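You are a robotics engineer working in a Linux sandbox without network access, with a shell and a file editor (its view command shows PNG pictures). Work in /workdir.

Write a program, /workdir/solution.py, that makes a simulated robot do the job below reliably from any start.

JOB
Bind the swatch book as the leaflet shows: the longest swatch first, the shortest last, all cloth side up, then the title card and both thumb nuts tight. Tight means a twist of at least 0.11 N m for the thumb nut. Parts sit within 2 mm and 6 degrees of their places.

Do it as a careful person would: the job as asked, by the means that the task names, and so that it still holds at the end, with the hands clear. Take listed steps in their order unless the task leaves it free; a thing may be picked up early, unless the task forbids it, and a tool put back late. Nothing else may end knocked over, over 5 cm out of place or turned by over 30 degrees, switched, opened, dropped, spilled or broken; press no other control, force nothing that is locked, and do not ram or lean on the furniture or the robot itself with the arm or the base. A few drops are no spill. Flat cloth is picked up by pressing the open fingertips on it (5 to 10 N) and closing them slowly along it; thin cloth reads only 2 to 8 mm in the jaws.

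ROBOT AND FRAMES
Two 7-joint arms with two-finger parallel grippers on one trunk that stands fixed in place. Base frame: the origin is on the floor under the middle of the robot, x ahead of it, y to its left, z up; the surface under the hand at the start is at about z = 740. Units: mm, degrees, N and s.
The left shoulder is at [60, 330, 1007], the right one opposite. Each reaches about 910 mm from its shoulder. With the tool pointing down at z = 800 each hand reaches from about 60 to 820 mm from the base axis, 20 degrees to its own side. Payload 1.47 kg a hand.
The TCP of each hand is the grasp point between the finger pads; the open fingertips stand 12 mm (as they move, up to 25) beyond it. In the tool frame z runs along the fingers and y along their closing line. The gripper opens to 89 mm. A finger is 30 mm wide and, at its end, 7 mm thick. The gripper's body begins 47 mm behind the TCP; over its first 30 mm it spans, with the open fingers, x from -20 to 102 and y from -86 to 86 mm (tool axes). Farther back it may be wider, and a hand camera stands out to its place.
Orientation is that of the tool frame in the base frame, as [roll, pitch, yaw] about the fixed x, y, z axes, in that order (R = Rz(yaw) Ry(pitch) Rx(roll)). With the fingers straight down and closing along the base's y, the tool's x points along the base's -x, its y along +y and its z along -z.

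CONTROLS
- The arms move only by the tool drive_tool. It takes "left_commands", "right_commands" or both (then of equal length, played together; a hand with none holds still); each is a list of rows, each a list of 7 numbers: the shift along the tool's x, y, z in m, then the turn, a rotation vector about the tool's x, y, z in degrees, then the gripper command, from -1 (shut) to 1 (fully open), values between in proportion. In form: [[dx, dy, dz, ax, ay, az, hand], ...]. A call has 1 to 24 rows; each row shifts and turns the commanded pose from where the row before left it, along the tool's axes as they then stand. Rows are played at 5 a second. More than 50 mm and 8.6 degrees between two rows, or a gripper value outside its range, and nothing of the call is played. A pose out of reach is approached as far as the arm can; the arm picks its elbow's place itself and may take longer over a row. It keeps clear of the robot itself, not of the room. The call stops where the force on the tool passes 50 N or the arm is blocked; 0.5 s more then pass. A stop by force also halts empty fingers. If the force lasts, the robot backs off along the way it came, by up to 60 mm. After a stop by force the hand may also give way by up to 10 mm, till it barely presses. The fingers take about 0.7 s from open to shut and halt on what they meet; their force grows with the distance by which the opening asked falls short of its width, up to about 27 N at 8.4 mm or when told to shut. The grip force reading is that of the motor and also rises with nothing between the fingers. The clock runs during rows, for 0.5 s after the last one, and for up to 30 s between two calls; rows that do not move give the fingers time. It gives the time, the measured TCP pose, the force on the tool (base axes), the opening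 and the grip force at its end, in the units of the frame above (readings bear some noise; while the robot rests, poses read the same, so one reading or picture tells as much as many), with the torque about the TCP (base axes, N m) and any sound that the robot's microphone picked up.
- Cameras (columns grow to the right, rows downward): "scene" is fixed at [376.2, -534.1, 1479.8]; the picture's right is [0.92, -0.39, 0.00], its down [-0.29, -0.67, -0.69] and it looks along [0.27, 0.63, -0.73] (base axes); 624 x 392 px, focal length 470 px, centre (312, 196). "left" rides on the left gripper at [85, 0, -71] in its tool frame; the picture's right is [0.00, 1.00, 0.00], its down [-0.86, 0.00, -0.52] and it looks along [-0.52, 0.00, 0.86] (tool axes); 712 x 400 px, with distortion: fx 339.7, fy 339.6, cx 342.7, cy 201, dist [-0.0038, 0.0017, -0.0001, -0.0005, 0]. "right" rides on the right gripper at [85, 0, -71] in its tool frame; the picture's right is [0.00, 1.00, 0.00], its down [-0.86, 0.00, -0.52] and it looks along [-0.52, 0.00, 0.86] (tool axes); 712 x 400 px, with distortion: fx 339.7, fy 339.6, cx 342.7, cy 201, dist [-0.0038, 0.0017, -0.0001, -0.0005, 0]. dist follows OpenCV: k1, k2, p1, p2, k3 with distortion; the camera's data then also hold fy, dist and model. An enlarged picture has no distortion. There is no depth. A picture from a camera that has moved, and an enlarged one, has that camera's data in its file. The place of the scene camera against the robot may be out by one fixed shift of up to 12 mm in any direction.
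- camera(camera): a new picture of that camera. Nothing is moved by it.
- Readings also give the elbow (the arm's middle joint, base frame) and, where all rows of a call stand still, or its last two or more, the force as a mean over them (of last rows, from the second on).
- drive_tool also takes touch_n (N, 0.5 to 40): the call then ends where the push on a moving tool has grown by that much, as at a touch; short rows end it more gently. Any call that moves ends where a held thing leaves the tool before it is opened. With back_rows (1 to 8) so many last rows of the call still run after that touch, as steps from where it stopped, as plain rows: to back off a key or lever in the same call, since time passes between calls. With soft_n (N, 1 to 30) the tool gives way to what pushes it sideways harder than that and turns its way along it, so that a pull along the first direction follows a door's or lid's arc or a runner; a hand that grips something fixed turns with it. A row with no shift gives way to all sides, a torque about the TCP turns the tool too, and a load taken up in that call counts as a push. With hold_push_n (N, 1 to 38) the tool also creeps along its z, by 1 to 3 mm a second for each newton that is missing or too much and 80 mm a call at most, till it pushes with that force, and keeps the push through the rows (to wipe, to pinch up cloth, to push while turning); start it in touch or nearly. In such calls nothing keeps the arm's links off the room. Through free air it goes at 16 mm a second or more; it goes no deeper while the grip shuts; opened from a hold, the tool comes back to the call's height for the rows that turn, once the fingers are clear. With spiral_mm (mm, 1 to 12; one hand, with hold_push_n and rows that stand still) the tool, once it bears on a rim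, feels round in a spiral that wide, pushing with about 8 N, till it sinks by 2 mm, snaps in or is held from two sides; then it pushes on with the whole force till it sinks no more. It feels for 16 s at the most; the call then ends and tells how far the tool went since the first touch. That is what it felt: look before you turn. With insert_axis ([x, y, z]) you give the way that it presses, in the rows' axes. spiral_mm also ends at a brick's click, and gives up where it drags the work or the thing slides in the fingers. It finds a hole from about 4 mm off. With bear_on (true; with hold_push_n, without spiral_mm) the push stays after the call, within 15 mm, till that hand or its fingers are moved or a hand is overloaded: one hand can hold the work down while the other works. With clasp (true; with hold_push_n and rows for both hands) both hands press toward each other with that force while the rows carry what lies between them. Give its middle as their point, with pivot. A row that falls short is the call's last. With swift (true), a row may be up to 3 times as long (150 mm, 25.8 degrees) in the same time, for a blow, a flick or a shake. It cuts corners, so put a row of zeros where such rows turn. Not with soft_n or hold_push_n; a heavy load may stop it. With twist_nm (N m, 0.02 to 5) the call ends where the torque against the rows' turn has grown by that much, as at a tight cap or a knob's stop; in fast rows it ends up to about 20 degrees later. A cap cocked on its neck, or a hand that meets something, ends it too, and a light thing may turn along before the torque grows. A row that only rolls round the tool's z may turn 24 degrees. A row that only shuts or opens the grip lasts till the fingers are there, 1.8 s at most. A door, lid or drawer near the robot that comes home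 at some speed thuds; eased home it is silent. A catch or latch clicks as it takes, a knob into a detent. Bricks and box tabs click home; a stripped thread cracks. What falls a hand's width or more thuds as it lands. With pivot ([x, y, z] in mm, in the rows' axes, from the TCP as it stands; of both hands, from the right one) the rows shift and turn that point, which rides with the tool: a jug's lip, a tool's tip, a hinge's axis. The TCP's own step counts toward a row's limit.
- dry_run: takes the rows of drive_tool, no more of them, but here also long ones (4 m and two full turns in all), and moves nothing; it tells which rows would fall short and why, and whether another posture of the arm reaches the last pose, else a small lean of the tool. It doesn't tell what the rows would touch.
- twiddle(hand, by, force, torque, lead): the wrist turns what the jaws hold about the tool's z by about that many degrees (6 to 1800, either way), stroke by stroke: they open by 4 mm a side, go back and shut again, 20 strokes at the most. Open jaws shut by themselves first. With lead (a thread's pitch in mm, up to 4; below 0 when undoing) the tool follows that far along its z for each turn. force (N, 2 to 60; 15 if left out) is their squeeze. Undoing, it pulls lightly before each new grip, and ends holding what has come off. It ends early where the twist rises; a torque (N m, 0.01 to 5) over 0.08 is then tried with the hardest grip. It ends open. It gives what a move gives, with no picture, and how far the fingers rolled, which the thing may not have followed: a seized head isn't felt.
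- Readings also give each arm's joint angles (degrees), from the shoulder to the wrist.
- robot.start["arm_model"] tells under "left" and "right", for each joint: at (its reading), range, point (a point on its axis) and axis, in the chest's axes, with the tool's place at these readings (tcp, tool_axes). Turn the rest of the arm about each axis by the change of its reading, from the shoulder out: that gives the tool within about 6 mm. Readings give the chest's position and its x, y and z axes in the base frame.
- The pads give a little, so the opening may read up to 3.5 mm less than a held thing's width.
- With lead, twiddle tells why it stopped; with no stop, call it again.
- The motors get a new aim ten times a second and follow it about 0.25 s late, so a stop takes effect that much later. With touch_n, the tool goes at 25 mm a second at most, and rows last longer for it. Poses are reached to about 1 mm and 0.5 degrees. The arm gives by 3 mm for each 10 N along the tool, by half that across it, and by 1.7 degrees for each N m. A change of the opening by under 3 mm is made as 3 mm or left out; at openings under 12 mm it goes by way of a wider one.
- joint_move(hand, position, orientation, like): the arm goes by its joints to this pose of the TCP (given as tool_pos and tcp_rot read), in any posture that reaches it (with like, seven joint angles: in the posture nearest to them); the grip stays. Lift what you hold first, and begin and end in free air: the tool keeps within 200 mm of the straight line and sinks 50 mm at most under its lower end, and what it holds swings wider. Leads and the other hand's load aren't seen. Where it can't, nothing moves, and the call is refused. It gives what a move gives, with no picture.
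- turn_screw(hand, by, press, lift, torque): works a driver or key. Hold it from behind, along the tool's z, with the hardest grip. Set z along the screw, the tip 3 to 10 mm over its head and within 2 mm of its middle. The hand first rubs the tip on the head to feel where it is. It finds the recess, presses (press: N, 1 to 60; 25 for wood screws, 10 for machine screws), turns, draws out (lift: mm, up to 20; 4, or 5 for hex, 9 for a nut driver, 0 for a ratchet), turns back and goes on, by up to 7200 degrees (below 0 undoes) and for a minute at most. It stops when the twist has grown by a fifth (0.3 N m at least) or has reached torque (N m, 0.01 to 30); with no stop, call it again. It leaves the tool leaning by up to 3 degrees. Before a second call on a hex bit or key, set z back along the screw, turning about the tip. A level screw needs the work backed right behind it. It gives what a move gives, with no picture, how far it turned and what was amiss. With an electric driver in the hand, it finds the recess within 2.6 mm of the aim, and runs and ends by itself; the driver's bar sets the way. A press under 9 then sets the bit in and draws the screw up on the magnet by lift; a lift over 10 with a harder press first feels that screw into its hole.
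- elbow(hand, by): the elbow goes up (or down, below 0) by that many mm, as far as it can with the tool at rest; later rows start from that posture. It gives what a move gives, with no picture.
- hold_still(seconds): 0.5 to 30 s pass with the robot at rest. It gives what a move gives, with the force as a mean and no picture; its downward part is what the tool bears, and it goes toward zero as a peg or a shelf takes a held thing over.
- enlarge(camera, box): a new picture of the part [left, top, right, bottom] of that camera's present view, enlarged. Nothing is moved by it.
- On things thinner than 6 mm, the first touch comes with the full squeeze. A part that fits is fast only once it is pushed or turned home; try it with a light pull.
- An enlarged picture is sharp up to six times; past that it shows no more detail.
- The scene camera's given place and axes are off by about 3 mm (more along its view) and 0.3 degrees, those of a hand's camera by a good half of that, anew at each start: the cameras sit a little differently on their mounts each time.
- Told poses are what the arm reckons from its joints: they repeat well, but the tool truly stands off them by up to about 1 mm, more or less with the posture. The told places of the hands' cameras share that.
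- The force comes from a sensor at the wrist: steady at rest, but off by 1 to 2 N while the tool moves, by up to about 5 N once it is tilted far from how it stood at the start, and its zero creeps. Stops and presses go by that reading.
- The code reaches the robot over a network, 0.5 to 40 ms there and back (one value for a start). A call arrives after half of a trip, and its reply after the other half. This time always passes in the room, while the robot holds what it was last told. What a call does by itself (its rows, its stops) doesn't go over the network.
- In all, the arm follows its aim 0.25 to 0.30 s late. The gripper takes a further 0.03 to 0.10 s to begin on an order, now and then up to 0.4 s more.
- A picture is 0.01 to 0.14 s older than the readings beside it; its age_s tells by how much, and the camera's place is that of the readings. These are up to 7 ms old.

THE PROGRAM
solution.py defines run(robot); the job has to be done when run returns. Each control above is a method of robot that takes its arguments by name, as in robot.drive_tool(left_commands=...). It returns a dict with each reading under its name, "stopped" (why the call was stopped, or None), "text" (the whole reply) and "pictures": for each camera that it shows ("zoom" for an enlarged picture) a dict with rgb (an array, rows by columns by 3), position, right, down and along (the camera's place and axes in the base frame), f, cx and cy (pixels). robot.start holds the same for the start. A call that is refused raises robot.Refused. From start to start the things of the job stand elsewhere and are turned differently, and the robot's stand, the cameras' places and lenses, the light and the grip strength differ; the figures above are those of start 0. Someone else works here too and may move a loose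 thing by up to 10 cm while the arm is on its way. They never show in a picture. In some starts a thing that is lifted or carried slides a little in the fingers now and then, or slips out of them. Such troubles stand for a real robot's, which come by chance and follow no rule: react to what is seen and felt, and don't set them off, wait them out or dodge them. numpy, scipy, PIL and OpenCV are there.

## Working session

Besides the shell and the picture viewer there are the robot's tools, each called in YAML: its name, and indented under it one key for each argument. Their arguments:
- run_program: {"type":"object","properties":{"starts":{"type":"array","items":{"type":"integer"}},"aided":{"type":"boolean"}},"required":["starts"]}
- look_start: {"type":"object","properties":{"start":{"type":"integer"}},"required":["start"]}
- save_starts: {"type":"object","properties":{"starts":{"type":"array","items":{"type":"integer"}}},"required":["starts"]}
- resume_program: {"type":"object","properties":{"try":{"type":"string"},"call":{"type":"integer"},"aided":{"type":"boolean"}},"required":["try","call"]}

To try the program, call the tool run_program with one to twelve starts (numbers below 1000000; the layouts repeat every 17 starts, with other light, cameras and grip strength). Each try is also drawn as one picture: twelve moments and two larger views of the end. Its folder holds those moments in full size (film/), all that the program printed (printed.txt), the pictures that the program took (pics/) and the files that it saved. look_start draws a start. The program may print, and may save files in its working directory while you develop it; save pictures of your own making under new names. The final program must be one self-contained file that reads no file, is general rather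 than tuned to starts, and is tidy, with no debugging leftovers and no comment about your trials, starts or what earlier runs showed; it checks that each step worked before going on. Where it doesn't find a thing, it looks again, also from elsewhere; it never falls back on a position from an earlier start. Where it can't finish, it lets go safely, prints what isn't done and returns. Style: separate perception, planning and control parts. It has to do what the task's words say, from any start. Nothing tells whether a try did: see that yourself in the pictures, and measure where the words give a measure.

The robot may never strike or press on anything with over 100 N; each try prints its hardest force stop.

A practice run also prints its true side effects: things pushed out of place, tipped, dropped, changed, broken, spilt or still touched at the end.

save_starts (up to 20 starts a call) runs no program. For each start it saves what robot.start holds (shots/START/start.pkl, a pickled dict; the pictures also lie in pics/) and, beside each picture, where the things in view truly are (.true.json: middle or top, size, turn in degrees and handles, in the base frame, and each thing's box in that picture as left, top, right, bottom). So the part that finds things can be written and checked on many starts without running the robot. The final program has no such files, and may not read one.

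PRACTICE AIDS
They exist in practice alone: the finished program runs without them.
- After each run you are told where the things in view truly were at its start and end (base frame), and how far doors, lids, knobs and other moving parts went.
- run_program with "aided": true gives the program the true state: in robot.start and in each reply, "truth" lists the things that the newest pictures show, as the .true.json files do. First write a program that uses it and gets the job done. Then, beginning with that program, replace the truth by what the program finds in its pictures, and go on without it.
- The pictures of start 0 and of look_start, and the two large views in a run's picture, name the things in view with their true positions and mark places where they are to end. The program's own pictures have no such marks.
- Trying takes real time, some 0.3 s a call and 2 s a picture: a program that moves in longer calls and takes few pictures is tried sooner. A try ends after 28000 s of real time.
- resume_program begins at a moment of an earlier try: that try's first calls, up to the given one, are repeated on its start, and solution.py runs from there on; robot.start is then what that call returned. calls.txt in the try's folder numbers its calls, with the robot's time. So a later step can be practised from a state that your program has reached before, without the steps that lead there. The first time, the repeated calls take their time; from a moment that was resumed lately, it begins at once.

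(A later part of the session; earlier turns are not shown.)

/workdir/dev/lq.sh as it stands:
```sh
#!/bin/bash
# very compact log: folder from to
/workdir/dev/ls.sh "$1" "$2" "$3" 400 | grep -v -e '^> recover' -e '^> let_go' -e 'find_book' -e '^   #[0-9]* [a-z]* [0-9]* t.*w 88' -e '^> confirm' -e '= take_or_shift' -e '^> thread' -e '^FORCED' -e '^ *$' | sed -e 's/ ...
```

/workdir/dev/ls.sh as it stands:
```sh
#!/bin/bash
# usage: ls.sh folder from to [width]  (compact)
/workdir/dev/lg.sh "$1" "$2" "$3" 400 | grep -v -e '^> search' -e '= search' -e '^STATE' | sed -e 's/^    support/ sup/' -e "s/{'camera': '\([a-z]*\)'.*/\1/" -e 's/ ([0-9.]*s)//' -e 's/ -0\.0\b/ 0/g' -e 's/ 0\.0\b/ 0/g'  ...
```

run_program:
  starts: [13,2,5,6,9,14]
  aided: true

```text
start 13: the program ran to its end; ended at 903 s after 421 calls; force stops 0; side effects: none; picture: runs/025_start13/film.png
truly, at the start (base frame, mm): red swatch middle [584.0, -18.0, 758.0], turned -88.0 degrees; green swatch middle [592.0, 476.0, 758.0], turned -91.0 degrees; cream swatch middle [590.0, 294.0, 758.0], turned -89.0 degrees; blue swatch middle [578.0, -197.0, 758.0], turned -88.0 degrees; yellow swatch middle [576.0, 75.0, 758.0], turned -91.0 degrees; purple swatch middle [574.0, 564.0, 758.0], turned -89.0 degrees; teal swatch middle [572.0, -107.0, 758.0], turned -88.0 degrees; orange swatch middle [525.0, 385.0, 758.0], turned -91.0 degrees; pink swatch middle [663.0, 384.0, 758.0], turned -89.0 degrees; title card middle [712.0, 74.0, 758.0], turned -90.0 degrees; thumb nut middle [584.0, -323.0, 747.0], turned -37.0 degrees; thumb nut middle [851.0, -104.0, 747.0], turned 167.0 degrees; book back middle [578.0, 184.0, 770.0], turned -90.0 degrees; swatch work board middle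 [609.0, 184.0, 748.0], turned -90.0 degrees
truly, at the end (base frame, mm): red swatch middle [579.0, 184.0, 754.0], turned -89.0 degrees; green swatch middle [587.0, 184.0, 757.0], turned -90.0 degrees; cream swatch middle [594.0, 184.0, 760.0], turned -90.0 degrees; blue swatch middle [602.0, 185.0, 763.0], turned -90.0 degrees; yellow swatch middle [611.0, 185.0, 766.0], turned -90.0 degrees; purple swatch middle [618.0, 185.0, 769.0], turned -90.0 degrees; teal swatch middle [626.0, 185.0, 772.0], turned -90.0 degrees; orange swatch middle [635.0, 185.0, 775.0], turned -90.0 degrees; pink swatch middle [643.0, 185.0, 778.0], turned -90.0 degrees; title card middle [651.0, 185.0, 781.0], turned -90.0 degrees; thumb nut middle [664.0, 202.0, 790.0], turned 13.0 degrees; thumb nut middle [664.0, 166.0, 790.0], turned -122.0 degrees
END 421 calls | #29 DROP 198; #43 DROP 198; #110 DROP 166; #164 DROP 150; #234 DROP 86 ; #312 DROP ; #354 DROP ; #358 right hand fell short of its aim; #382 DROP

start 2: the program ran to its end; ended at 382 s after 205 calls; force stops 0; side effects: none; picture: runs/025_start2/film.png
truly, at the start (base frame, mm): red swatch middle [584.0, -68.0, 758.0], turned -88.0 degrees; green swatch middle [592.0, 426.0, 758.0], turned -91.0 degrees; cream swatch middle [590.0, 244.0, 758.0], turned -89.0 degrees; blue swatch middle [578.0, -247.0, 758.0], turned -88.0 degrees; yellow swatch middle [576.0, 25.0, 758.0], turned -91.0 degrees; purple swatch middle [574.0, 514.0, 758.0], turned -89.0 degrees; teal swatch middle [572.0, -157.0, 758.0], turned -88.0 degrees; orange swatch middle [525.0, 335.0, 758.0], turned -91.0 degrees; pink swatch middle [663.0, 334.0, 758.0], turned -89.0 degrees; title card middle [712.0, 24.0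, 758.0], turned -90.0 degrees; thumb nut middle [669.0, -289.0, 756.0], turned -101.0 degrees; thumb nut middle [587.0, -295.0, 756.0], turned -107.0 degrees; book back middle [578.0, 134.0, 770.0], turned -90.0 degrees; swatch work board middle [609.0, 134.0, 748.0], turned -90.0 degrees
truly, at the end (base frame, mm): red swatch middle [567.0, 134.0, 754.0], turned -91.0 degrees; green swatch middle [575.0, 135.0, 757.0], turned -91.0 degrees; cream swatch middle [584.0, 134.0, 760.0], turned -91.0 degrees; blue swatch middle [564.0, -236.0, 758.0], turned -91.0 degrees; yellow swatch middle [562.0, 26.0, 758.0], turned -92.0 degrees; purple swatch middle [571.0, 514.0, 758.0], turned -91.0 degrees; teal swatch middle [554.0, -156.0, 758.0], turned -90.0 degrees; orange swatch middle [518.0, 336.0, 758.0], turned -92.0 degrees; pink swatch middle [656.0, 333.0, 758.0], turned -91.0 degrees; title card middle [698.0, 22.0, 758.0], turned -91.0 degrees; thumb nut middle [648.0, -290.0, 756.0], turned -102.0 degrees; thumb nut middle [566.0, -294.0, 756.0], turned -108.0 degrees
Not done, because the right hand fell short of its aim. Left to do: bind the 150 mm swatch, bind the 134 mm swatch, bind the 118 mm swatch, bind the 102 mm swatch, bind the 86 mm swatch, bind the 70 mm swatch, bind the title card, make the right nut tight, make the left nut tight.
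END 205 calls | #30 DROP 198; #89 right hand lost its load; #104 jaws missed 150 mm; #125 150 mm is no longer where it was; #138 150 mm is no longer where it was; #156 150 mm is no longer where it was; #173 jaws missed 150 mm; #190 right hand fell short of its aim; #196 right hand fell short of its aim; #198 right hand fell short of its aim; #200 right hand fell short of its aim; #202 right hand fell short of its aim; #204 right hand fell short of its aim

start 5: the program ran to its end; ended at 844 s after 398 calls; force stops 0; side effects: none; picture: runs/025_start5/film.png
truly, at the start (base frame, mm): red swatch middle [584.0, 82.0, 758.0], turned -88.0 degrees; green swatch middle [592.0, 576.0, 758.0], turned -91.0 degrees; cream swatch middle [590.0, 394.0, 758.0], turned -89.0 degrees; blue swatch middle [578.0, -97.0, 758.0], turned -88.0 degrees; yellow swatch middle [576.0, 175.0, 758.0], turned -91.0 degrees; purple swatch middle [574.0, 664.0, 758.0], turned -89.0 degrees; teal swatch middle [572.0, -7.0, 758.0], turned -88.0 degrees; orange swatch middle [525.0, 485.0, 758.0], turned -91.0 degrees; pink swatch middle [663.0, 484.0, 758.0], turned -89.0 degrees; title card middle [712.0, 174.0, 758.0], turned -90.0 degrees; thumb nut middle [665.0, -17.0, 756.0], turned 27.0 degrees; thumb nut middle [450.0, 168.0, 756.0], turned -58.0 degrees; book back middle [578.0, 284.0, 770.0], turned -90.0 degrees; swatch work board middle [609.0, 284.0, 748.0], turned -90.0 degrees
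truly, at the end (base frame, mm): red swatch middle [579.0, 286.0, 754.0], turned -91.0 degrees; green swatch middle [587.0, 285.0, 757.0], turned -91.0 degrees; cream swatch middle [595.0, 284.0, 760.0], turned -90.0 degrees; blue swatch middle [603.0, 284.0, 763.0], turned -90.0 degrees; yellow swatch middle [611.0, 284.0, 766.0], turned -90.0 degrees; purple swatch middle [619.0, 283.0, 769.0], turned -89.0 degrees; teal swatch middle [627.0, 283.0, 772.0], turned -90.0 degrees; orange swatch middle [635.0, 284.0, 775.0], turned -89.0 degrees; pink swatch middle [643.0, 284.0, 778.0], turned -89.0 degrees; title card middle [652.0, 284.0, 781.0], turned -89.0 degrees; thumb nut middle [664.0, 302.0, 790.0], turned 5.0 degrees; thumb nut middle [664.0, 266.0, 790.0], turned 103.0 degrees; book back middle [578.0, 284.0, 770.0], turned -90.0 degrees; swatch work board middle [609.0, 284.0, 748.0], turned -90.0 degrees
END 398 calls | #44 DROP 182; #57 DROP 182; #85 DROP 166; #189 DROP 102; #252 DROP tit; #285 title card would not go onto posts; #298 DROP tit; #327 DROP

start 6: the program ran to its end; ended at 1327 s after 639 calls; force stops 0; side effects: none; picture: runs/025_start6/film.png
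truly, at the start (base frame, mm): red swatch middle [584.0, -118.0, 758.0], turned -88.0 degrees; green swatch middle [592.0, 375.0, 758.0], turned -91.0 degrees; cream swatch middle [590.0, 194.0, 758.0], turned -90.0 degrees; blue swatch middle [578.0, -297.0, 758.0], turned -88.0 degrees; yellow swatch middle [576.0, -25.0, 758.0], turned -91.0 degrees; purple swatch middle [574.0, 464.0, 758.0], turned -90.0 degrees; teal swatch middle [572.0, -207.0, 758.0], turned -88.0 degrees; orange swatch middle [525.0, 285.0, 758.0], turned -91.0 degrees; pink swatch middle [663.0, 284.0, 758.0], turned -89.0 degrees; title card middle [712.0, -26.0, 758.0], turned -90.0 degrees; thumb nut middle [664.0, -329.0, 756.0], turned 87.0 degrees; thumb nut middle [742.0, -263.0, 756.0], turned 58.0 degrees; book back middle [578.0, 84.0, 770.0], turned -90.0 degrees; swatch work board middle [609.0, 84.0, 748.0], turned -90.0 degrees
truly, at the end (base frame, mm): red swatch middle [590.0, 80.0, 754.0], turned -88.0 degrees; green swatch middle [598.0, 80.0, 757.0], turned -88.0 degrees; cream swatch middle [606.0, 80.0, 760.0], turned -88.0 degrees; blue swatch middle [614.0, 80.0, 763.0], turned -88.0 degrees; yellow swatch middle [622.0, 80.0, 766.0], turned -88.0 degrees; purple swatch middle [630.0, 81.0, 769.0], turned -88.0 degrees; teal swatch middle [638.0, 81.0, 772.0], turned -88.0 degrees; orange swatch middle [646.0, 81.0, 775.0], turned -88.0 degrees; pink swatch middle [654.0, 81.0, 778.0], turned -88.0 degrees; title card middle [663.0, 81.0, 781.0], turned -88.0 degrees; thumb nut middle [675.0, 100.0, 790.0], turned 5.0 degrees; thumb nut middle [676.0, 64.0, 790.0], turned 107.0 degrees
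END 639 calls | #33 DROP 198; #46 left hand lost its load; #115 DROP 150; #141 DROP 150; #192 DROP 134; #215 left hand met something on its way; #234 DROP 134; #278 DROP 102; #312 DROP 102; #329 102 mm is no longer where it was; #373 DROP 86 ; #402 DROP 70 ; #419 70 mm is no longer where it was; #432 70 mm is no longer where it was; #451 DROP 70 ; #474 left hand lost its load; #521 right hand lost its load; #534 DROP ; #548 DROP ; #592 DROP ; #607 DROP

start 9: the program ran to its end; ended at 812 s after 370 calls; force stops 0; side effects: none; picture: runs/025_start9/film.png
truly, at the start (base frame, mm): red swatch middle [684.0, 32.0, 758.0], turned -88.0 degrees; green swatch middle [692.0, 525.0, 758.0], turned -91.0 degrees; cream swatch middle [690.0, 344.0, 758.0], turned -90.0 degrees; blue swatch middle [678.0, -147.0, 758.0], turned -88.0 degrees; yellow swatch middle [676.0, 125.0, 758.0], turned -91.0 degrees; purple swatch middle [674.0, 614.0, 758.0], turned -90.0 degrees; teal swatch middle [672.0, -57.0, 758.0], turned -88.0 degrees; orange swatch middle [625.0, 435.0, 758.0], turned -91.0 degrees; pink swatch middle [763.0, 434.0, 758.0], turned -89.0 degrees; title card middle [812.0, 124.0, 758.0], turned -90.0 degrees; thumb nut middle [579.0, -283.0, 747.0], turned 169.0 degrees; thumb nut middle [810.0, -140.0, 756.0], turned -93.0 degrees; book back middle [678.0, 234.0, 770.0], turned -90.0 degrees; swatch work board middle [709.0, 234.0, 748.0], turned -90.0 degrees
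truly, at the end (base frame, mm): red swatch middle [680.0, 236.0, 754.0], turned -91.0 degrees; green swatch middle [688.0, 235.0, 757.0], turned -90.0 degrees; cream swatch middle [695.0, 235.0, 760.0], turned -90.0 degrees; blue swatch middle [704.0, 234.0, 763.0], turned -89.0 degrees; yellow swatch middle [712.0, 234.0, 766.0], turned -89.0 degrees; purple swatch middle [719.0, 235.0, 769.0], turned -89.0 degrees; teal swatch middle [727.0, 235.0, 772.0], turned -90.0 degrees; orange swatch middle [736.0, 234.0, 775.0], turned -89.0 degrees; pink swatch middle [743.0, 234.0, 778.0], turned -89.0 degrees; title card middle [752.0, 234.0, 781.0], turned -89.0 degrees; thumb nut middle [764.0, 253.0, 790.0], turned -160.0 degrees; thumb nut middle [764.0, 217.0, 790.0], turned -119.0 degrees
END 370 calls | #64 DROP 166; #96 DROP 150; #125 DROP 134; #167 DROP 102; #197 DROP 86 ; #211 DROP 86 ; #222 jaws missed 86 mm; #261 DROP 70

start 14: the program ran to its end; ended at 1002 s after 470 calls; force stops 0; side effects: none; picture: runs/025_start14/film.png
truly, at the start (base frame, mm): red swatch middle [634.0, 82.0, 758.0], turned -88.0 degrees; green swatch middle [642.0, 575.0, 758.0], turned -91.0 degrees; cream swatch middle [640.0, 394.0, 758.0], turned -90.0 degrees; blue swatch middle [628.0, -97.0, 758.0], turned -88.0 degrees; yellow swatch middle [626.0, 175.0, 758.0], turned -91.0 degrees; purple swatch middle [624.0, 664.0, 758.0], turned -90.0 degrees; teal swatch middle [622.0, -7.0, 758.0], turned -88.0 degrees; orange swatch middle [575.0, 485.0, 758.0], turned -91.0 degrees; pink swatch middle [713.0, 484.0, 758.0], turned -89.0 degrees; title card middle [762.0, 174.0, 758.0], turned -90.0 degrees; thumb nut middle [796.0, -49.0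, 756.0], turned 144.0 degrees; thumb nut middle [650.0, -174.0, 747.0], turned 59.0 degrees; book back middle [628.0, 284.0, 770.0], turned -90.0 degrees; swatch work board middle [659.0, 284.0, 748.0], turned -90.0 degrees
truly, at the end (base frame, mm): red swatch middle [628.0, 284.0, 754.0], turned -90.0 degrees; green swatch middle [636.0, 285.0, 757.0], turned -90.0 degrees; cream swatch middle [644.0, 284.0, 760.0], turned -90.0 degrees; blue swatch middle [652.0, 285.0, 763.0], turned -90.0 degrees; yellow swatch middle [660.0, 284.0, 766.0], turned -90.0 degrees; purple swatch middle [668.0, 284.0, 769.0], turned -90.0 degrees; teal swatch middle [676.0, 284.0, 772.0], turned -90.0 degrees; orange swatch middle [684.0, 284.0, 775.0], turned -89.0 degrees; pink swatch middle [692.0, 285.0, 778.0], turned -90.0 degrees; title card middle [701.0, 285.0, 781.0], turned -90.0 degrees; thumb nut middle [714.0, 266.0, 790.0], turned 138.0 degrees; thumb nut middle [714.0, 302.0, 790.0], turned 60.0 degrees; book back middle [628.0, 284.0, 770.0], turned -90.0 degrees
END 470 calls | #73 DROP 150; #87 DROP 150; #104 150 mm is no longer where it was; #151 DROP 134; #165 DROP 134; #223 DROP 86 ; #255 DROP 70 ; #279 DROP 70 ; #296 70 mm is no longer where it was; #309 70 mm is no longer where it was; #342 DROP tit; #388 DROP ; #431 DROP
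```

```bash
cd /workdir && dev/lq.sh 025_start2 84 205 175
```

```text
#85 pic   = loc 9 -> <639.0 -245.5 760.2|0.3 0.2 1.5> sup 1.00
  = settled <639.0 -245.5 760.0|0.0 0 1.5>
> pick Grip(right tool<615.2 -246.1 775.0|180.0 -12.0 1.5> d9.0 o72 c2.8 goal<649.0 134.5 790.5|0.0 0 0.2>)
#86 R 3 [615.3 -247.3 786.9] [-179.9 -12.0 1.6] F [-0.2 -0.2 -0.2] w 72.0  
#87 R feel6 [615.6 -246.3 775.4] [-179.9 -12.0 1.7] F [-0.2 -0.1 -0.1] w 72.0  
#88 R 2 [615.6 -246.3 775.7] [-179.8 -12.0 1.7] F [-0.2 -0.2 -0.1] w 58.0  
#89 R 14 [613.2 67.8 798.6] [-180.0 -12.1 0.2] F [-0.1 0.2 0] w 0 STOP row 11 (right hand): the held thing L the tool
Trying again: the R hand lost its load.
#90 R 2 [613.2 67.6 798.7] [-180.0 -12.1 0.2] F [-0.1 0.3 0] w 72.0  
#91 R 2 [613.4 67.8 838.9] [-180.0 -12.2 0.1] F [-0.2 -0.1 -0.3] w 72.0  
#93 pic   = loc 5 -> <664.5 134.4 790.3|-0.0 -0.1 0.1> sup 1.00
> bind Card(150 <637.0 67.8 782.9|0.0 -0.1 0.2>)
#95 pic > take Card(150
#97 pic   = loc 9 -> <667.9 135.9 788.4|-11.2 0.1 0.2> sup 0.78
  = settled AS SEEN
#100 pic   = loc 9 -> <673.9 131.7 791.6|-0.4 -0.7 0.3> sup 0.76
  = settled AS SEEN
> pick Grip(left tool<638.1 131.6 806.7|180.0 -12.0 0.3> d9.0 o72 c0.3 goal<649.0 134.5 790.5|0.0 0 0.2>)
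#101 L 4 [638.0 132.8 818.9] [-179.7 -11.9 0.3] F [-0.3 -0.2 0.3] w 72.0  
#102 L 2 [638.5 130.8 817.7] [179.9 -12.2 0.4] F [-0.2 0.1 0.4] w 72.0  
#103 L feel6 [638.0 132.1 807.2] [179.9 -12.2 0.4] F [0.2 0 0.2] w 72.0  
#104 L 2 [638.2 131.6 807.4] [-179.8 -12.0 0.3] F [0.0 0.1 0.3] w 0  
Trying again: the jaws missed the 150 mm swatch.
#105 L 2 [638.1 131.6 807.4] [-179.8 -12.0 0.3] F [-0.1 0.1 0.4] w 72.0  
#106 L 2 [638.3 132.0 847.5] [-179.8 -12.0 0.3] F [0.1 0.3 0.6] w 72.0  
#108 pic   = loc 5 -> <665.6 135.2 790.6|0.0 -0.1 0.2> sup 1.00
> bind Card(150 <673.9 131.8 791.6|0.2 0 0.3>)
#110 pic   = loc 3 -> <664.4 134.2 762.0|0.0 0.4 0.4> sup 1.00
#112 pic #114 pic > take Card(150
#116 pic   = loc 9 -> <638.0 -38.4 751.9|-0.1 0 1.1> sup 1.00
  = settled <638.0 -38.4 752.0|-0.0 0 1.1>
  = choose_slide Card(150 <638.0 -38.4 752.0|-0.0 0 1.1>) L [] -> Slide(left push o0 way[-32.  -0.   0.] c8.0 <668.0 -38.4 767.0|180.0 -15.0 0.8>)
> slide Card(150 <638.0 -38.4 752.0|-0.0 0 1.1>) Slide(left push o0 way[-32.  -0.   0.] c8.0 <668.0 -38.4 767.0|180.0 -15.0 0.8>)
#118 L 2 [668.2 -38.8 816.9] [-179.9 -14.8 0.7] F [0.3 0 0.5] w 0  
#119 L 2 [667.7 -38.6 780.8] [179.9 -15.0 0.7] F [0.2 0.1 0.2] w 0  
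#120 L feel3 [667.9 -38.4 776.2] [180.0 -15.0 0.7] F [0.3 0.3 0.6] w 0 STOP row 6 
#121 L feel6 [656.6 -35.9 777.7] [179.9 -15.7 1.0] F [0.2 -0.1 0.2] w 0 STOP row 5 
#122 L feel6 [657.8 -35.9 777.0] [179.9 -15.7 1.0] F [0.0 0.1 0.2] w 0  
#123 L 2 [659.2 -36.0 818.8] [179.9 -15.7 1.0] F [0.2 0.1 0.1] w 0  
> take Card(150
#125 pic   = loc 9 -> None sup 0.70
Trying again: the 150 mm swatch is no longer where it was.
#127 pic   = loc 5 -> <661.2 134.5 790.3|-0.0 -0.1 -0.2> sup 1.00
> bind Card(150 <628.7 -36.9 751.6|-0.0 0 1.2>)
> take Card(150
#129 pic   = loc 9 -> <628.6 -36.9 751.6|-0.0 0.3 1.2> sup 1.00
  = settled <628.8 -36.8 752.8|0.0 3.2 1.2>
  = choose_slide Card(150 <628.8 -36.8 752.8|0.0 3.2 1.2>) L [] -> Slide(left push o0 way[-23.   1.   0.] c9.6 <659.7 -40.2 767.2|180.0 -15.0 -1.3>)
> slide Card(150 <628.8 -36.8 752.8|0.0 3.2 1.2>) Slide(left push o0 way[-23.   1.   0.] c9.6 <659.7 -40.2 767.2|180.0 -15.0 -1.3>)
#131 L 2 [660.2 -40.2 816.8] [-179.9 -14.8 -1.4] F [0.0 0.2 0.3] w 0  
#132 L 2 [659.5 -40.1 780.8] [180.0 -14.9 -1.4] F [0.0 -0.2 0.1] w 0  
#133 L feel3 [660.1 -40.1 776.1] [180.0 -14.9 -1.4] F [0.0 -0.1 0.7] w 0 STOP row 7 
#134 L feel6 [651.5 -39.0 777.1] [-180.0 -15.1 -0.9] F [0.2 -0.1 0.2] w 0 STOP row 5 
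#135 L feel6 [653.0 -39.6 776.5] [179.9 -15.1 -0.9] F [-0.3 -0.1 0.4] w 0  
#136 L 2 [653.8 -39.4 816.7] [179.9 -15.1 -0.8] F [0.2 0.1 0.2] w 0  
> take Card(150
#138 pic   = loc 9 -> None sup 0.57
Trying again: the 150 mm swatch is no longer where it was.
#140 pic   = loc 5 -> <656.7 133.9 790.1|-0.0 -0.1 -0.7> sup 1.00
#142 pic   = loc 9 -> <655.3 133.1 790.1|-0.0 0 -0.7> sup 1.00
> bind Card(150 <600.6 -36.1 756.3|-9.4 0 0.6>)
#144 pic > take Card(150
#146 pic   = loc 9 -> <622.2 -35.4 751.5|0.3 0.3 1.5> sup 1.00
  = settled <622.3 -35.4 752.4|-0.0 3.2 1.5>
  = choose_slide Card(150 <622.3 -35.4 752.4|-0.0 3.2 1.5>) L [] -> Slide(left push o14 way[-23.  -1.   0.] c6.4 <651.9 -34.8 767.5|180.0 -15.0 1.4>)
> slide Card(150 <622.3 -35.4 752.4|-0.0 3.2 1.5>) Slide(left push o14 way[-23.  -1.   0.] c6.4 <651.9 -34.8 767.5|180.0 -15.0 1.4>)
#148 L 2 [652.8 -35.2 818.3] [179.7 -15.0 1.7] F [-0.1 -0.2 0.3] w 13.6  
#149 L 2 [652.3 -34.1 780.8] [-179.9 -14.7 1.1] F [0.3 -0.2 0.2] w 13.6  
#150 L feel3 [652.2 -34.7 777.1] [-179.9 -14.7 1.6] F [0.1 0.2 1.0] w 13.6 STOP row 6 
#151 L feel6 [644.2 -34.2 777.5] [-179.9 -15.3 1.8] F [-0.1 -0.2 -0.2] w 13.6 STOP row 4 
#152 L feel6 [646.6 -35.2 777.1] [180.0 -15.3 1.8] F [-0.5 0 2.0] w 13.6  
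#153 L 2 [646.7 -35.0 783.8] [-179.9 -15.2 1.3] F [0.1 -0.1 0.2] w 13.6  
#154 L 2 [646.5 -35.3 824.5] [-180.0 -15.3 1.3] F [0.1 0 0.2] w 13.6  
> take Card(150
#156 pic   = loc 9 -> None sup 0.63
Trying again: the 150 mm swatch is no longer where it was.
#158 pic   = loc 5 -> <653.9 133.6 790.3|-0.0 -0.1 -1.1> sup 1.00
> bind Card(150 <618.4 -34.7 751.6|0.0 0 1.5>)
> take Card(150
#160 pic   = loc 9 -> <618.3 -34.7 751.5|-0.5 0.2 1.6> sup 1.00
  = settled <618.4 -34.7 752.4|0.0 3.3 1.6>
  = choose_slide Card(150 <618.4 -34.7 752.4|0.0 3.3 1.6>) L [.] -> Slide(left press o0 way[ -9. -16.   0.] c28.2 <557.4 -36.4 773.3|180.0 0 0>)
> slide Card(150 <618.4 -34.7 752.4|0.0 3.3 1.6>) Slide(left press o0 way[ -9. -16.   0.] c28.2 <557.4 -36.4 773.3|180.0 0 0>)
#162 L 2 [557.2 -35.4 823.2] [-179.8 0.2 0.1] F [0.0 -0.2 0.3] w 0  
#163 L 2 [557.6 -36.8 787.3] [-179.9 0 0.1] F [-0.1 -0.1 0.2] w 0  
#164 L feel3 [558.0 -37.1 776.3] [-179.9 0 0.1] F [0.0 0 0.8] w 0 STOP row 11 
#165 L {'hold_push_n': 6.0} [551.5 -51.5 776.3] [-179.8 -0.1 0.1] F [1.7 2.3 5.6] w 0  
#166 L 2 [549.7 -52.9 781.1] [-179.9 0 0.1] F [0.0 0 0.3] w 0  
#167 L 2 [549.7 -52.7 821.7] [-179.9 0 0.1] F [0.1 0.2 0.1] w 0  
> take Card(150
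#169 pic   = loc 9 -> <618.4 -39.9 751.8|0.1 0.2 1.3> sup 1.00
  = settled <618.5 -39.9 752.4|-0.0 3.2 1.3>
> pick Grip(left tool<503.8 -42.6 777.1|180.0 -20.8 1.3> d7.4 o64 c20.3 goal<626.6 -245.2 759.6|0.0 0 0.7>)
#171 L 3 [504.6 -42.9 786.6] [179.6 -20.6 1.4] F [0.0 0 0.2] w 64.0  
#172 L feel6 [503.5 -42.4 778.6] [180.0 -20.9 1.2] F [-0.1 -0.3 0.5] w 64.0  
#173 L 2 [504.4 -42.2 779.7] [-180.0 -21.0 1.4] F [-0.1 1.5 4.0] w 0  
Trying again: the jaws missed the 150 mm swatch.
#174 L 2 [504.6 -42.1 779.2] [180.0 -20.9 1.3] F [-0.1 -0.1 0.3] w 63.6  
#175 L 2 [503.6 -42.7 817.9] [180.0 -20.9 1.3] F [0.1 0.1 0] w 63.6  
#177 pic   = loc 5 -> <653.8 133.5 790.3|0.0 -0.1 -1.1> sup 1.00
> bind Card(150 <619.1 -39.3 752.8|-0.0 3.0 1.4>)
#179 pic > take Card(150
#181 pic   = loc 9 -> <620.4 -44.0 751.6|-0.2 0.1 1.8> sup 1.00
  = settled <620.5 -44.0 752.4|0.0 3.2 1.8>
#184 pic   = loc 9 -> <619.5 -44.4 751.7|-0.6 0.4 1.7> sup 1.00
  = settled <619.5 -44.4 752.4|0.0 3.2 1.7>
> pick Grip(right tool<571.0 -45.8 770.7|180.0 -2.8 1.7> d7.2 o64 c8.6 goal<640.3 133.3 790.1|0.0 0 -0.7>)
#185 R 5 [571.8 -46.6 780.9] [179.8 -2.9 1.6] F [0.0 0.1 0.3] w 64.0  
#186 R feel6 [570.6 -45.1 769.9] [-180.0 -2.9 1.7] F [-0.8 -0.7 2.7] w 64.0  
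#187 R 2 [570.9 -44.8 771.5] [179.8 -3.0 1.8] F [0.0 -0.1 5.5] w 58.0  
#188 R 2 [570.6 -45.1 776.5] [-180.0 -2.9 1.8] F [-0.3 -0.2 -0.3] w 58.0  
#189 R 8 [575.8 73.5 798.5] [179.9 -4.8 0.1] F [-0.1 -0.1 0.1] w 58.0  ['right hand out of reach approached as far as the arm can: row 5 (row 5: joint 1 at its end (1 is at th
#190 R 3 [576.6 74.1 798.8] [-180.0 -4.7 0.1] F [-0.1 0.1 -0.3] w 58.0  ['right hand out of reach approached as far as the arm can: row 1 (row 1: joint 1 at its end (1 is at t
Trying again: the R hand fell short of its aim.
> put_down <626.6 -245.2 759.6|0.0 0 0.7>
#191 R 12 [575.4 -245.7 801.6] [-179.9 -6.2 0.1] F [-0.1 -0.3 -0.1] w 70.0  
#192 R 2 [575.4 -245.8 801.7] [-179.9 -6.2 0.1] F [-0.2 0.1 -0.3] w 0  
#193 R 2 [575.4 -245.7 801.7] [-179.9 -6.2 0.1] F [0.0 -0.1 -0.1] w 64.0  
#194 R 2 [575.8 -246.0 842.1] [180.0 -6.2 0.1] F [-0.5 -0.2 -0.3] w 64.0  
Trying again: the R hand fell short of its aim.
Trying again: the R hand fell short of its aim.
Trying again: the R hand fell short of its aim.
Trying again: the R hand fell short of its aim.
Trying again: the R hand fell short of its aim.
Not done because the R hand fell short of its aim. Left to do: bind the 150 mm swatch bind the 134 mm swatch bind the 118 mm swatch bind the 102 mm swatch bind the 86 mm swatc
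```

```bash
cd /workdir && python dev/build.py && wc -l src/*.py solution.py && cat src/a_head.py && cat src/g_control.py
```

```text
2043 lines
   166 src/a_head.py
   201 src/b_fit.py
   169 src/c_models.py
   161 src/d_find.py
   228 src/e_scene.py
   333 src/f_plan.py
   138 src/g_control.py
   513 src/h_job.py
  2042 solution.py
  3951 total
"""Binds the swatch book: swatches from the longest to the shortest, the title card, two thumb nuts.

Parts of this file:
  dimensions   of the parts and of the gripper
  perception   finds cards, posts, nuts and the leaflet in the hand cameras' pictures
  planning     chooses the hand, the grip and the places to look from and to put things down
  control      moves the arms
  the job      the steps, each with its check and its remedy

Lengths are in mm and angles in degrees. A pose is a 4 x 4 matrix in the base frame.
"""
from contextlib import suppress
from dataclasses import dataclass, replace
from functools import lru_cache
from itertools import combinations, pairwise, product

import cv2
import numpy as np
from scipy import ndimage
from scipy.spatial import ConvexHull
from scipy.spatial.transform import Rotation

# ======================================================================================
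# Dimensions
# ======================================================================================

# A card's frame lies on its top face midway between the holes: x to the header's end, z up.
SWATCH_LENGTHS = (198, 182, 166, 150, 134, 118, 102, 86, 70)
CARD_WIDTH, CARD_THICKNESS = 58.0, 3.0
HEADER_END, CLOTH_START, CLOTH_THICKNESS = 14.0, -8.3, 0.4
HOLE_PLACES, HOLE_RADIUS = (-18.0, 18.0), 3.1
TITLE_LENGTH, TITLE_LINES = 52, ((-21.3, -15.0), (-33.0, -26.7))
BLOCK_SIZE = (8.0, 22.0, 8.0)                  # a card waits on two blocks, HEADER_END from its ends

# The book's frame lies midway between the tips of the posts, turned like the cards on them.
# Rectangles are (lowest x, lowest y, highest x, highest y); profiles are (radius, height).
POST_HEIGHT, POST_PROFILE = 38.0, ((1.5, 0.0), (2.55, -1.2), (2.55, -9.0))
BACK, BACK_THICKNESS = (-191.0, -34.0, 17.0, 34.0), 3.5
RAILS = ((-181, 34.5, 7, 44.5), (-181, -44.5, 7, -34.5), (17.5, -30, 27.5, 30), (-201.5, -30, -191.5, 30))
RAIL_HEIGHT = 5.0
RAIL_TOP = RAIL_HEIGHT - BACK_THICKNESS - POST_HEIGHT
BESIDE_RAILS = ((-195, 46, 30, 58), (-195, -58, 30, -46), (29, -46, 40, 46), (10, 33, 29, 46), (10, -46, 29, -33))
BOARD, BOARD_THICKNESS = (-216.0, -430.0, 104.0, 430.0), 9.0

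# The leaflet's frame lies at the middle of its foot: x up its face, z out of it.
LEAFLET_WIDTH, LEAFLET_LENGTH, LEAFLET_SLOPE = 420.0, 297.0, 63.0

# A nut's frame lies in its middle, z along its bore.
NUT_RADIUS, NUT_HEIGHT, NUT_FACE, NUT_MOUTH = 8.5, 14.0, 7.5, 3.5
THREAD_PITCH = 0.8
NUT_PROFILE = ((NUT_FACE, 7.0), (NUT_RADIUS, 6.0), (NUT_RADIUS, -6.0), (NUT_FACE, -7.0))

TABLE_ABOUT = 740.0
HANDS = ("left", "right")
OPEN = 88.9
FINGER_HALF_WIDTH = 15.0
CAMERA_PLACE, CAMERA_SIGHT = np.array([85.0, 0.0, -70.5]), np.array([-0.44, 0.0, 0.9])     # in the tool frame
UP = np.array([0.0, 0.0, 1.0])


def tip_reach(opening):
    """How far the fingertips stand beyond the TCP; the fingers swing on 55 mm links."""
    return np.sqrt(55.0 ** 2 - (opening / 2 - 9.0) ** 2) - 29.85


def finger_boxes(opening):
    """The fingers as boxes (low corner, high corner) in the tool frame."""
    inner, tip, half = opening / 2, tip_reach(opening), FINGER_HALF_WIDTH
    one = [((-half, inner, tip - 15), (half, inner + 7.7, tip)),
           ((-half, inner, tip - 36), (half, inner + 10, tip - 15)),
           ((-half, inner, tip - 62), (half, inner + 24, tip - 36)),
           ((-20, 0, -77), (20, inner + 42, -47))]
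    return np.array(one + [((lo[0], -hi[1], lo[2]), (hi[0], -lo[1], hi[2])) for lo, hi in one], float)


BODY_BOXES = np.array([((-38, -52, -160), (38, 52, -77)), ((60, -20, -110), (108, 20, -47))], float)


# ======================================================================================
# Poses
# ======================================================================================

def unit(v):
    return v / (np.linalg.norm(v, axis=-1, keepdims=True) + 1e-12)


def shift(x=0.0, y=0.0, z=0.0):
    pose = np.eye(4)
    pose[:3, 3] = x, y, z
    return pose


def turn(x=0.0, y=0.0, z=0.0):
    """A turn given as a rotation vector."""
    pose = np.eye(4)
    pose[:3, :3] = Rotation.from_rotvec([x, y, z], degrees=True).as_matrix()
    return pose


def level_pose(point, heading=0.0):
    return shift(*point) @ turn(z=heading)


def inverse(pose):
    return np.linalg.inv(pose)


def carry(pose, points):
    """Points given in the pose's own axes, in the axes that the pose is given in."""
    return np.asarray(points, float) @ pose[:3, :3].T + pose[:3, 3]


def raised(pose, height):
    return shift(z=height) @ pose


def heading_of(direction):
    return np.degrees(np.arctan2(direction[1], direction[0]))


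def angle_between(a, b):
    return np.degrees(np.arccos(np.clip(unit(a) @ unit(b), -1, 1)))


def rotation_vector(pose):
    return Rotation.from_matrix(pose[:3, :3]).as_rotvec(degrees=True)


def swing(a, b):
    """The shortest turn that takes direction a to direction b."""
    return turn(*unit(np.cross(a, b)) * angle_between(a, b))


def untilted(pose, upward, tolerance):
    """The pose with its z swung onto a direction, if it is within tolerance of it: a slight tilt shows poorly."""
    if angle_between(pose[:3, 2], upward) > tolerance:
        return pose
    return shift(*pose[:3, 3]) @ swing(pose[:3, 2], upward) @ shift(*-pose[:3, 3]) @ pose


def distance(a, b):
    return np.linalg.norm(a[:3, 3] - b[:3, 3])


def corners(low, high):
    return np.array(list(product(*zip(low, high))), float)


def box_of(rectangle, bottom, top):
    return corners((*rectangle[:2], bottom), (*rectangle[2:], top))


def box_points(box, step=4.0):
    """Points all over a box's underside and top."""
    low, high = box.min(0), box.max(0)
    xs, ys = (np.linspace(a, b, int((b - a) / step) + 2) for a, b in zip(low[:2], high[:2]))
    return np.array(list(product(xs, ys, (low[2], high[2]))))


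def underside(box, step=4.0):
    return box_points(box, step)[::2]


def within(points, rectangle, margin=0.0):
    low, high = np.array(rectangle[:2]) - margin, np.array(rectangle[2:]) + margin
    return ((points[..., :2] >= low) & (points[..., :2] <= high)).all(-1)
# ======================================================================================
# Control
# ======================================================================================

class Mishap(Exception):
    """A step didn't work; it may be tried again."""


class Arm:
    """One arm with its gripper and camera."""
    ROWS_PER_CALL, ROLL_PER_ROW, BUMP = 24, 22.0, 8.0
    EASY_POSTURE = [0.0, 15.0, 0.0, 115.0, 0.0, 50.0, 0.0]

    def __init__(self, robot, hand):
        self.robot, self.hand = robot, hand
        self.readings = robot.start
        self.opening = OPEN            # the one last asked for
        self.camera_places = []
        picture = robot.start["pictures"][hand]
        self.camera_axes = np.array([picture["right"], picture["down"], picture["along"]]) @ self.tool[:3, :3]
        self.lens, self.picture_size = picture, np.array(np.shape(picture["rgb"])[1::-1])

    def reading(self, name):
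        return self.readings[f"{self.hand}_{name}"]

    @property
    def tool(self):
        pose = shift(*self.reading("tool_pos"))
        pose[:3, :3] = Rotation.from_euler("xyz", self.reading("tcp_rot"), degrees=True).as_matrix()
        return pose

    @property
    def width(self):
        return self.reading("width")

    def row(self, step=np.eye(4)):
        return [*map(float, step[:3, 3] / 1000), *map(float, rotation_vector(step)), 2 * self.opening / OPEN - 1]

    def play(self, rows, **options):
        """Plays the rows and tells whether they were stopped."""
        for first in range(0, len(rows), self.ROWS_PER_CALL):
            commands = {f"{self.hand}_commands": rows[first:first + self.ROWS_PER_CALL]}
            self.readings = self.robot.drive_tool(**commands, **options)
            if self.readings["stopped"]:
                return True
        return False

    def rows_through(self, waypoints, stride):
        poses = [self.tool]
        for end in waypoints:
            poses += steps(poses[-1], end, stride)
        return [self.row(inverse(a) @ b) for a, b in pairwise(poses)]

    def move(self, *waypoints, stride=45.0):
        """Through free air. A long way may end a little off, which a second move makes good."""
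        for way in (waypoints, waypoints[-1:]):
            if self.play(self.rows_through(way, stride) + [self.row()]):
                lost = "left the tool" in self.readings["stopped"]
                raise Mishap(f"the {self.hand} hand " + ("lost its load" if lost else "was stopped on its way"))
            if np.linalg.norm(self.reading("force")) > self.BUMP:
                self.play(self.rows_through([raised(self.tool, 25)], 12))
                raise Mishap(f"the {self.hand} hand met something on its way")
            if distance(self.tool, waypoints[-1]) < 4:
                return
        raise Mishap(f"the {self.hand} hand fell short of its aim")

    def feel(self, end, force, stride=2.5):
        """Slowly toward end; tells whether it was stopped on the way."""
        return self.play(self.rows_through([end], stride) + [self.row()], touch_n=force)

    def drag(self, way, push):
        """Sideways while the tool keeps pushing."""
        self.play([self.row()] * 2 + self.rows_through([shift(*way) @ self.tool], 5.0), hold_push_n=push)

    def ease(self):
        """A tool that presses on something stands off its aim: it is drawn up until it is free."""
        for _ in range(3):
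            if np.linalg.norm(self.reading("force")) > 1.5:
                self.play(self.rows_through([raised(self.tool, 8)], 8) + [self.row()])

    def settle(self, end, point, tolerance):
        """Moves to end until a point that rides with the tool stands within tolerance of its place there."""
        for _ in range(5):
            miss = carry(self.tool, point) - carry(end, point)
            if np.linalg.norm(miss * (1, 1, 0.4)) < tolerance and abs(rotation_vector(self.tool @ inverse(end))[2]) < 0.4:
                break
            self.move(end, stride=20)

    def set_jaws(self, opening):
        self.opening = opening
        self.play([self.row()] * 2)

    def run_down(self, pitch, torque):
        """Turns what stands between the jaws down its thread; tells whether it came to bear that torque."""
        for _ in range(5):
            self.readings = self.robot.twiddle(hand=self.hand, by=1800, lead=pitch, torque=torque)
            self.opening = self.width
            if self.readings["stopped"]:
                return "torque asked" in self.readings["stopped"]
        return False

    def unwind(self):
        """Rolls the wrist to the middle of its range, which brings the camera to the far side."""
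        model = self.robot.start["arm_model"][self.hand]
        angle = -self.reading("joint angles")[6] * np.sign(np.dot(model["axis"][6], model["tool_axes"][2]))
        count = int(abs(angle) / self.ROLL_PER_ROW) + 1
        self.play([self.row(turn(z=angle / count))] * count)

    @property
    def twisted(self):
        """Whether the upper arm has rolled over, so that the shoulder would soon reach its end."""
        return abs(self.reading("joint angles")[2]) > 90

    def untwist(self):
        with suppress(self.robot.Refused):
            self.readings = self.robot.joint_move(hand=self.hand, position=self.reading("tool_pos"),
                                                  orientation=self.reading("tcp_rot"), like=self.EASY_POSTURE)

    @property
    def camera_place(self):
        return np.median(self.camera_places, axis=0) if self.camera_places else CAMERA_PLACE

    def look(self):
        """A whole picture. The first ones also show, by the fingers, where the camera sits."""
        picture = self.robot.camera(camera=self.hand)["pictures"][self.hand]
        if len(self.camera_places) < 5 and self.width > OPEN - 1:
            place = locate_camera(picture, self.tool, self.width)
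            self.camera_places += [] if place is None else [place]
        return View(picture, self.tool, self.camera_place, self.width)

    def look_closely(self, points):
        """An enlarged picture that holds the points."""
        local = (carry(inverse(self.tool), points) - self.camera_place) @ self.camera_axes.T
        pixels = local[:, :2] / local[:, 2:] * self.lens["f"] + (self.lens["cx"], self.lens["cy"])
        size = self.picture_size * np.clip((np.ptp(pixels, axis=0) / self.picture_size).max(), 1 / 6, 1)
        low = np.clip((pixels.min(0) + pixels.max(0) - size) / 2, 0, self.picture_size - size)
        reply = self.robot.enlarge(camera=self.hand, box=[int(edge) for edge in (*low, *(low + size))])
        return View(reply["pictures"]["zoom"], self.tool, self.camera_place, self.width)
```

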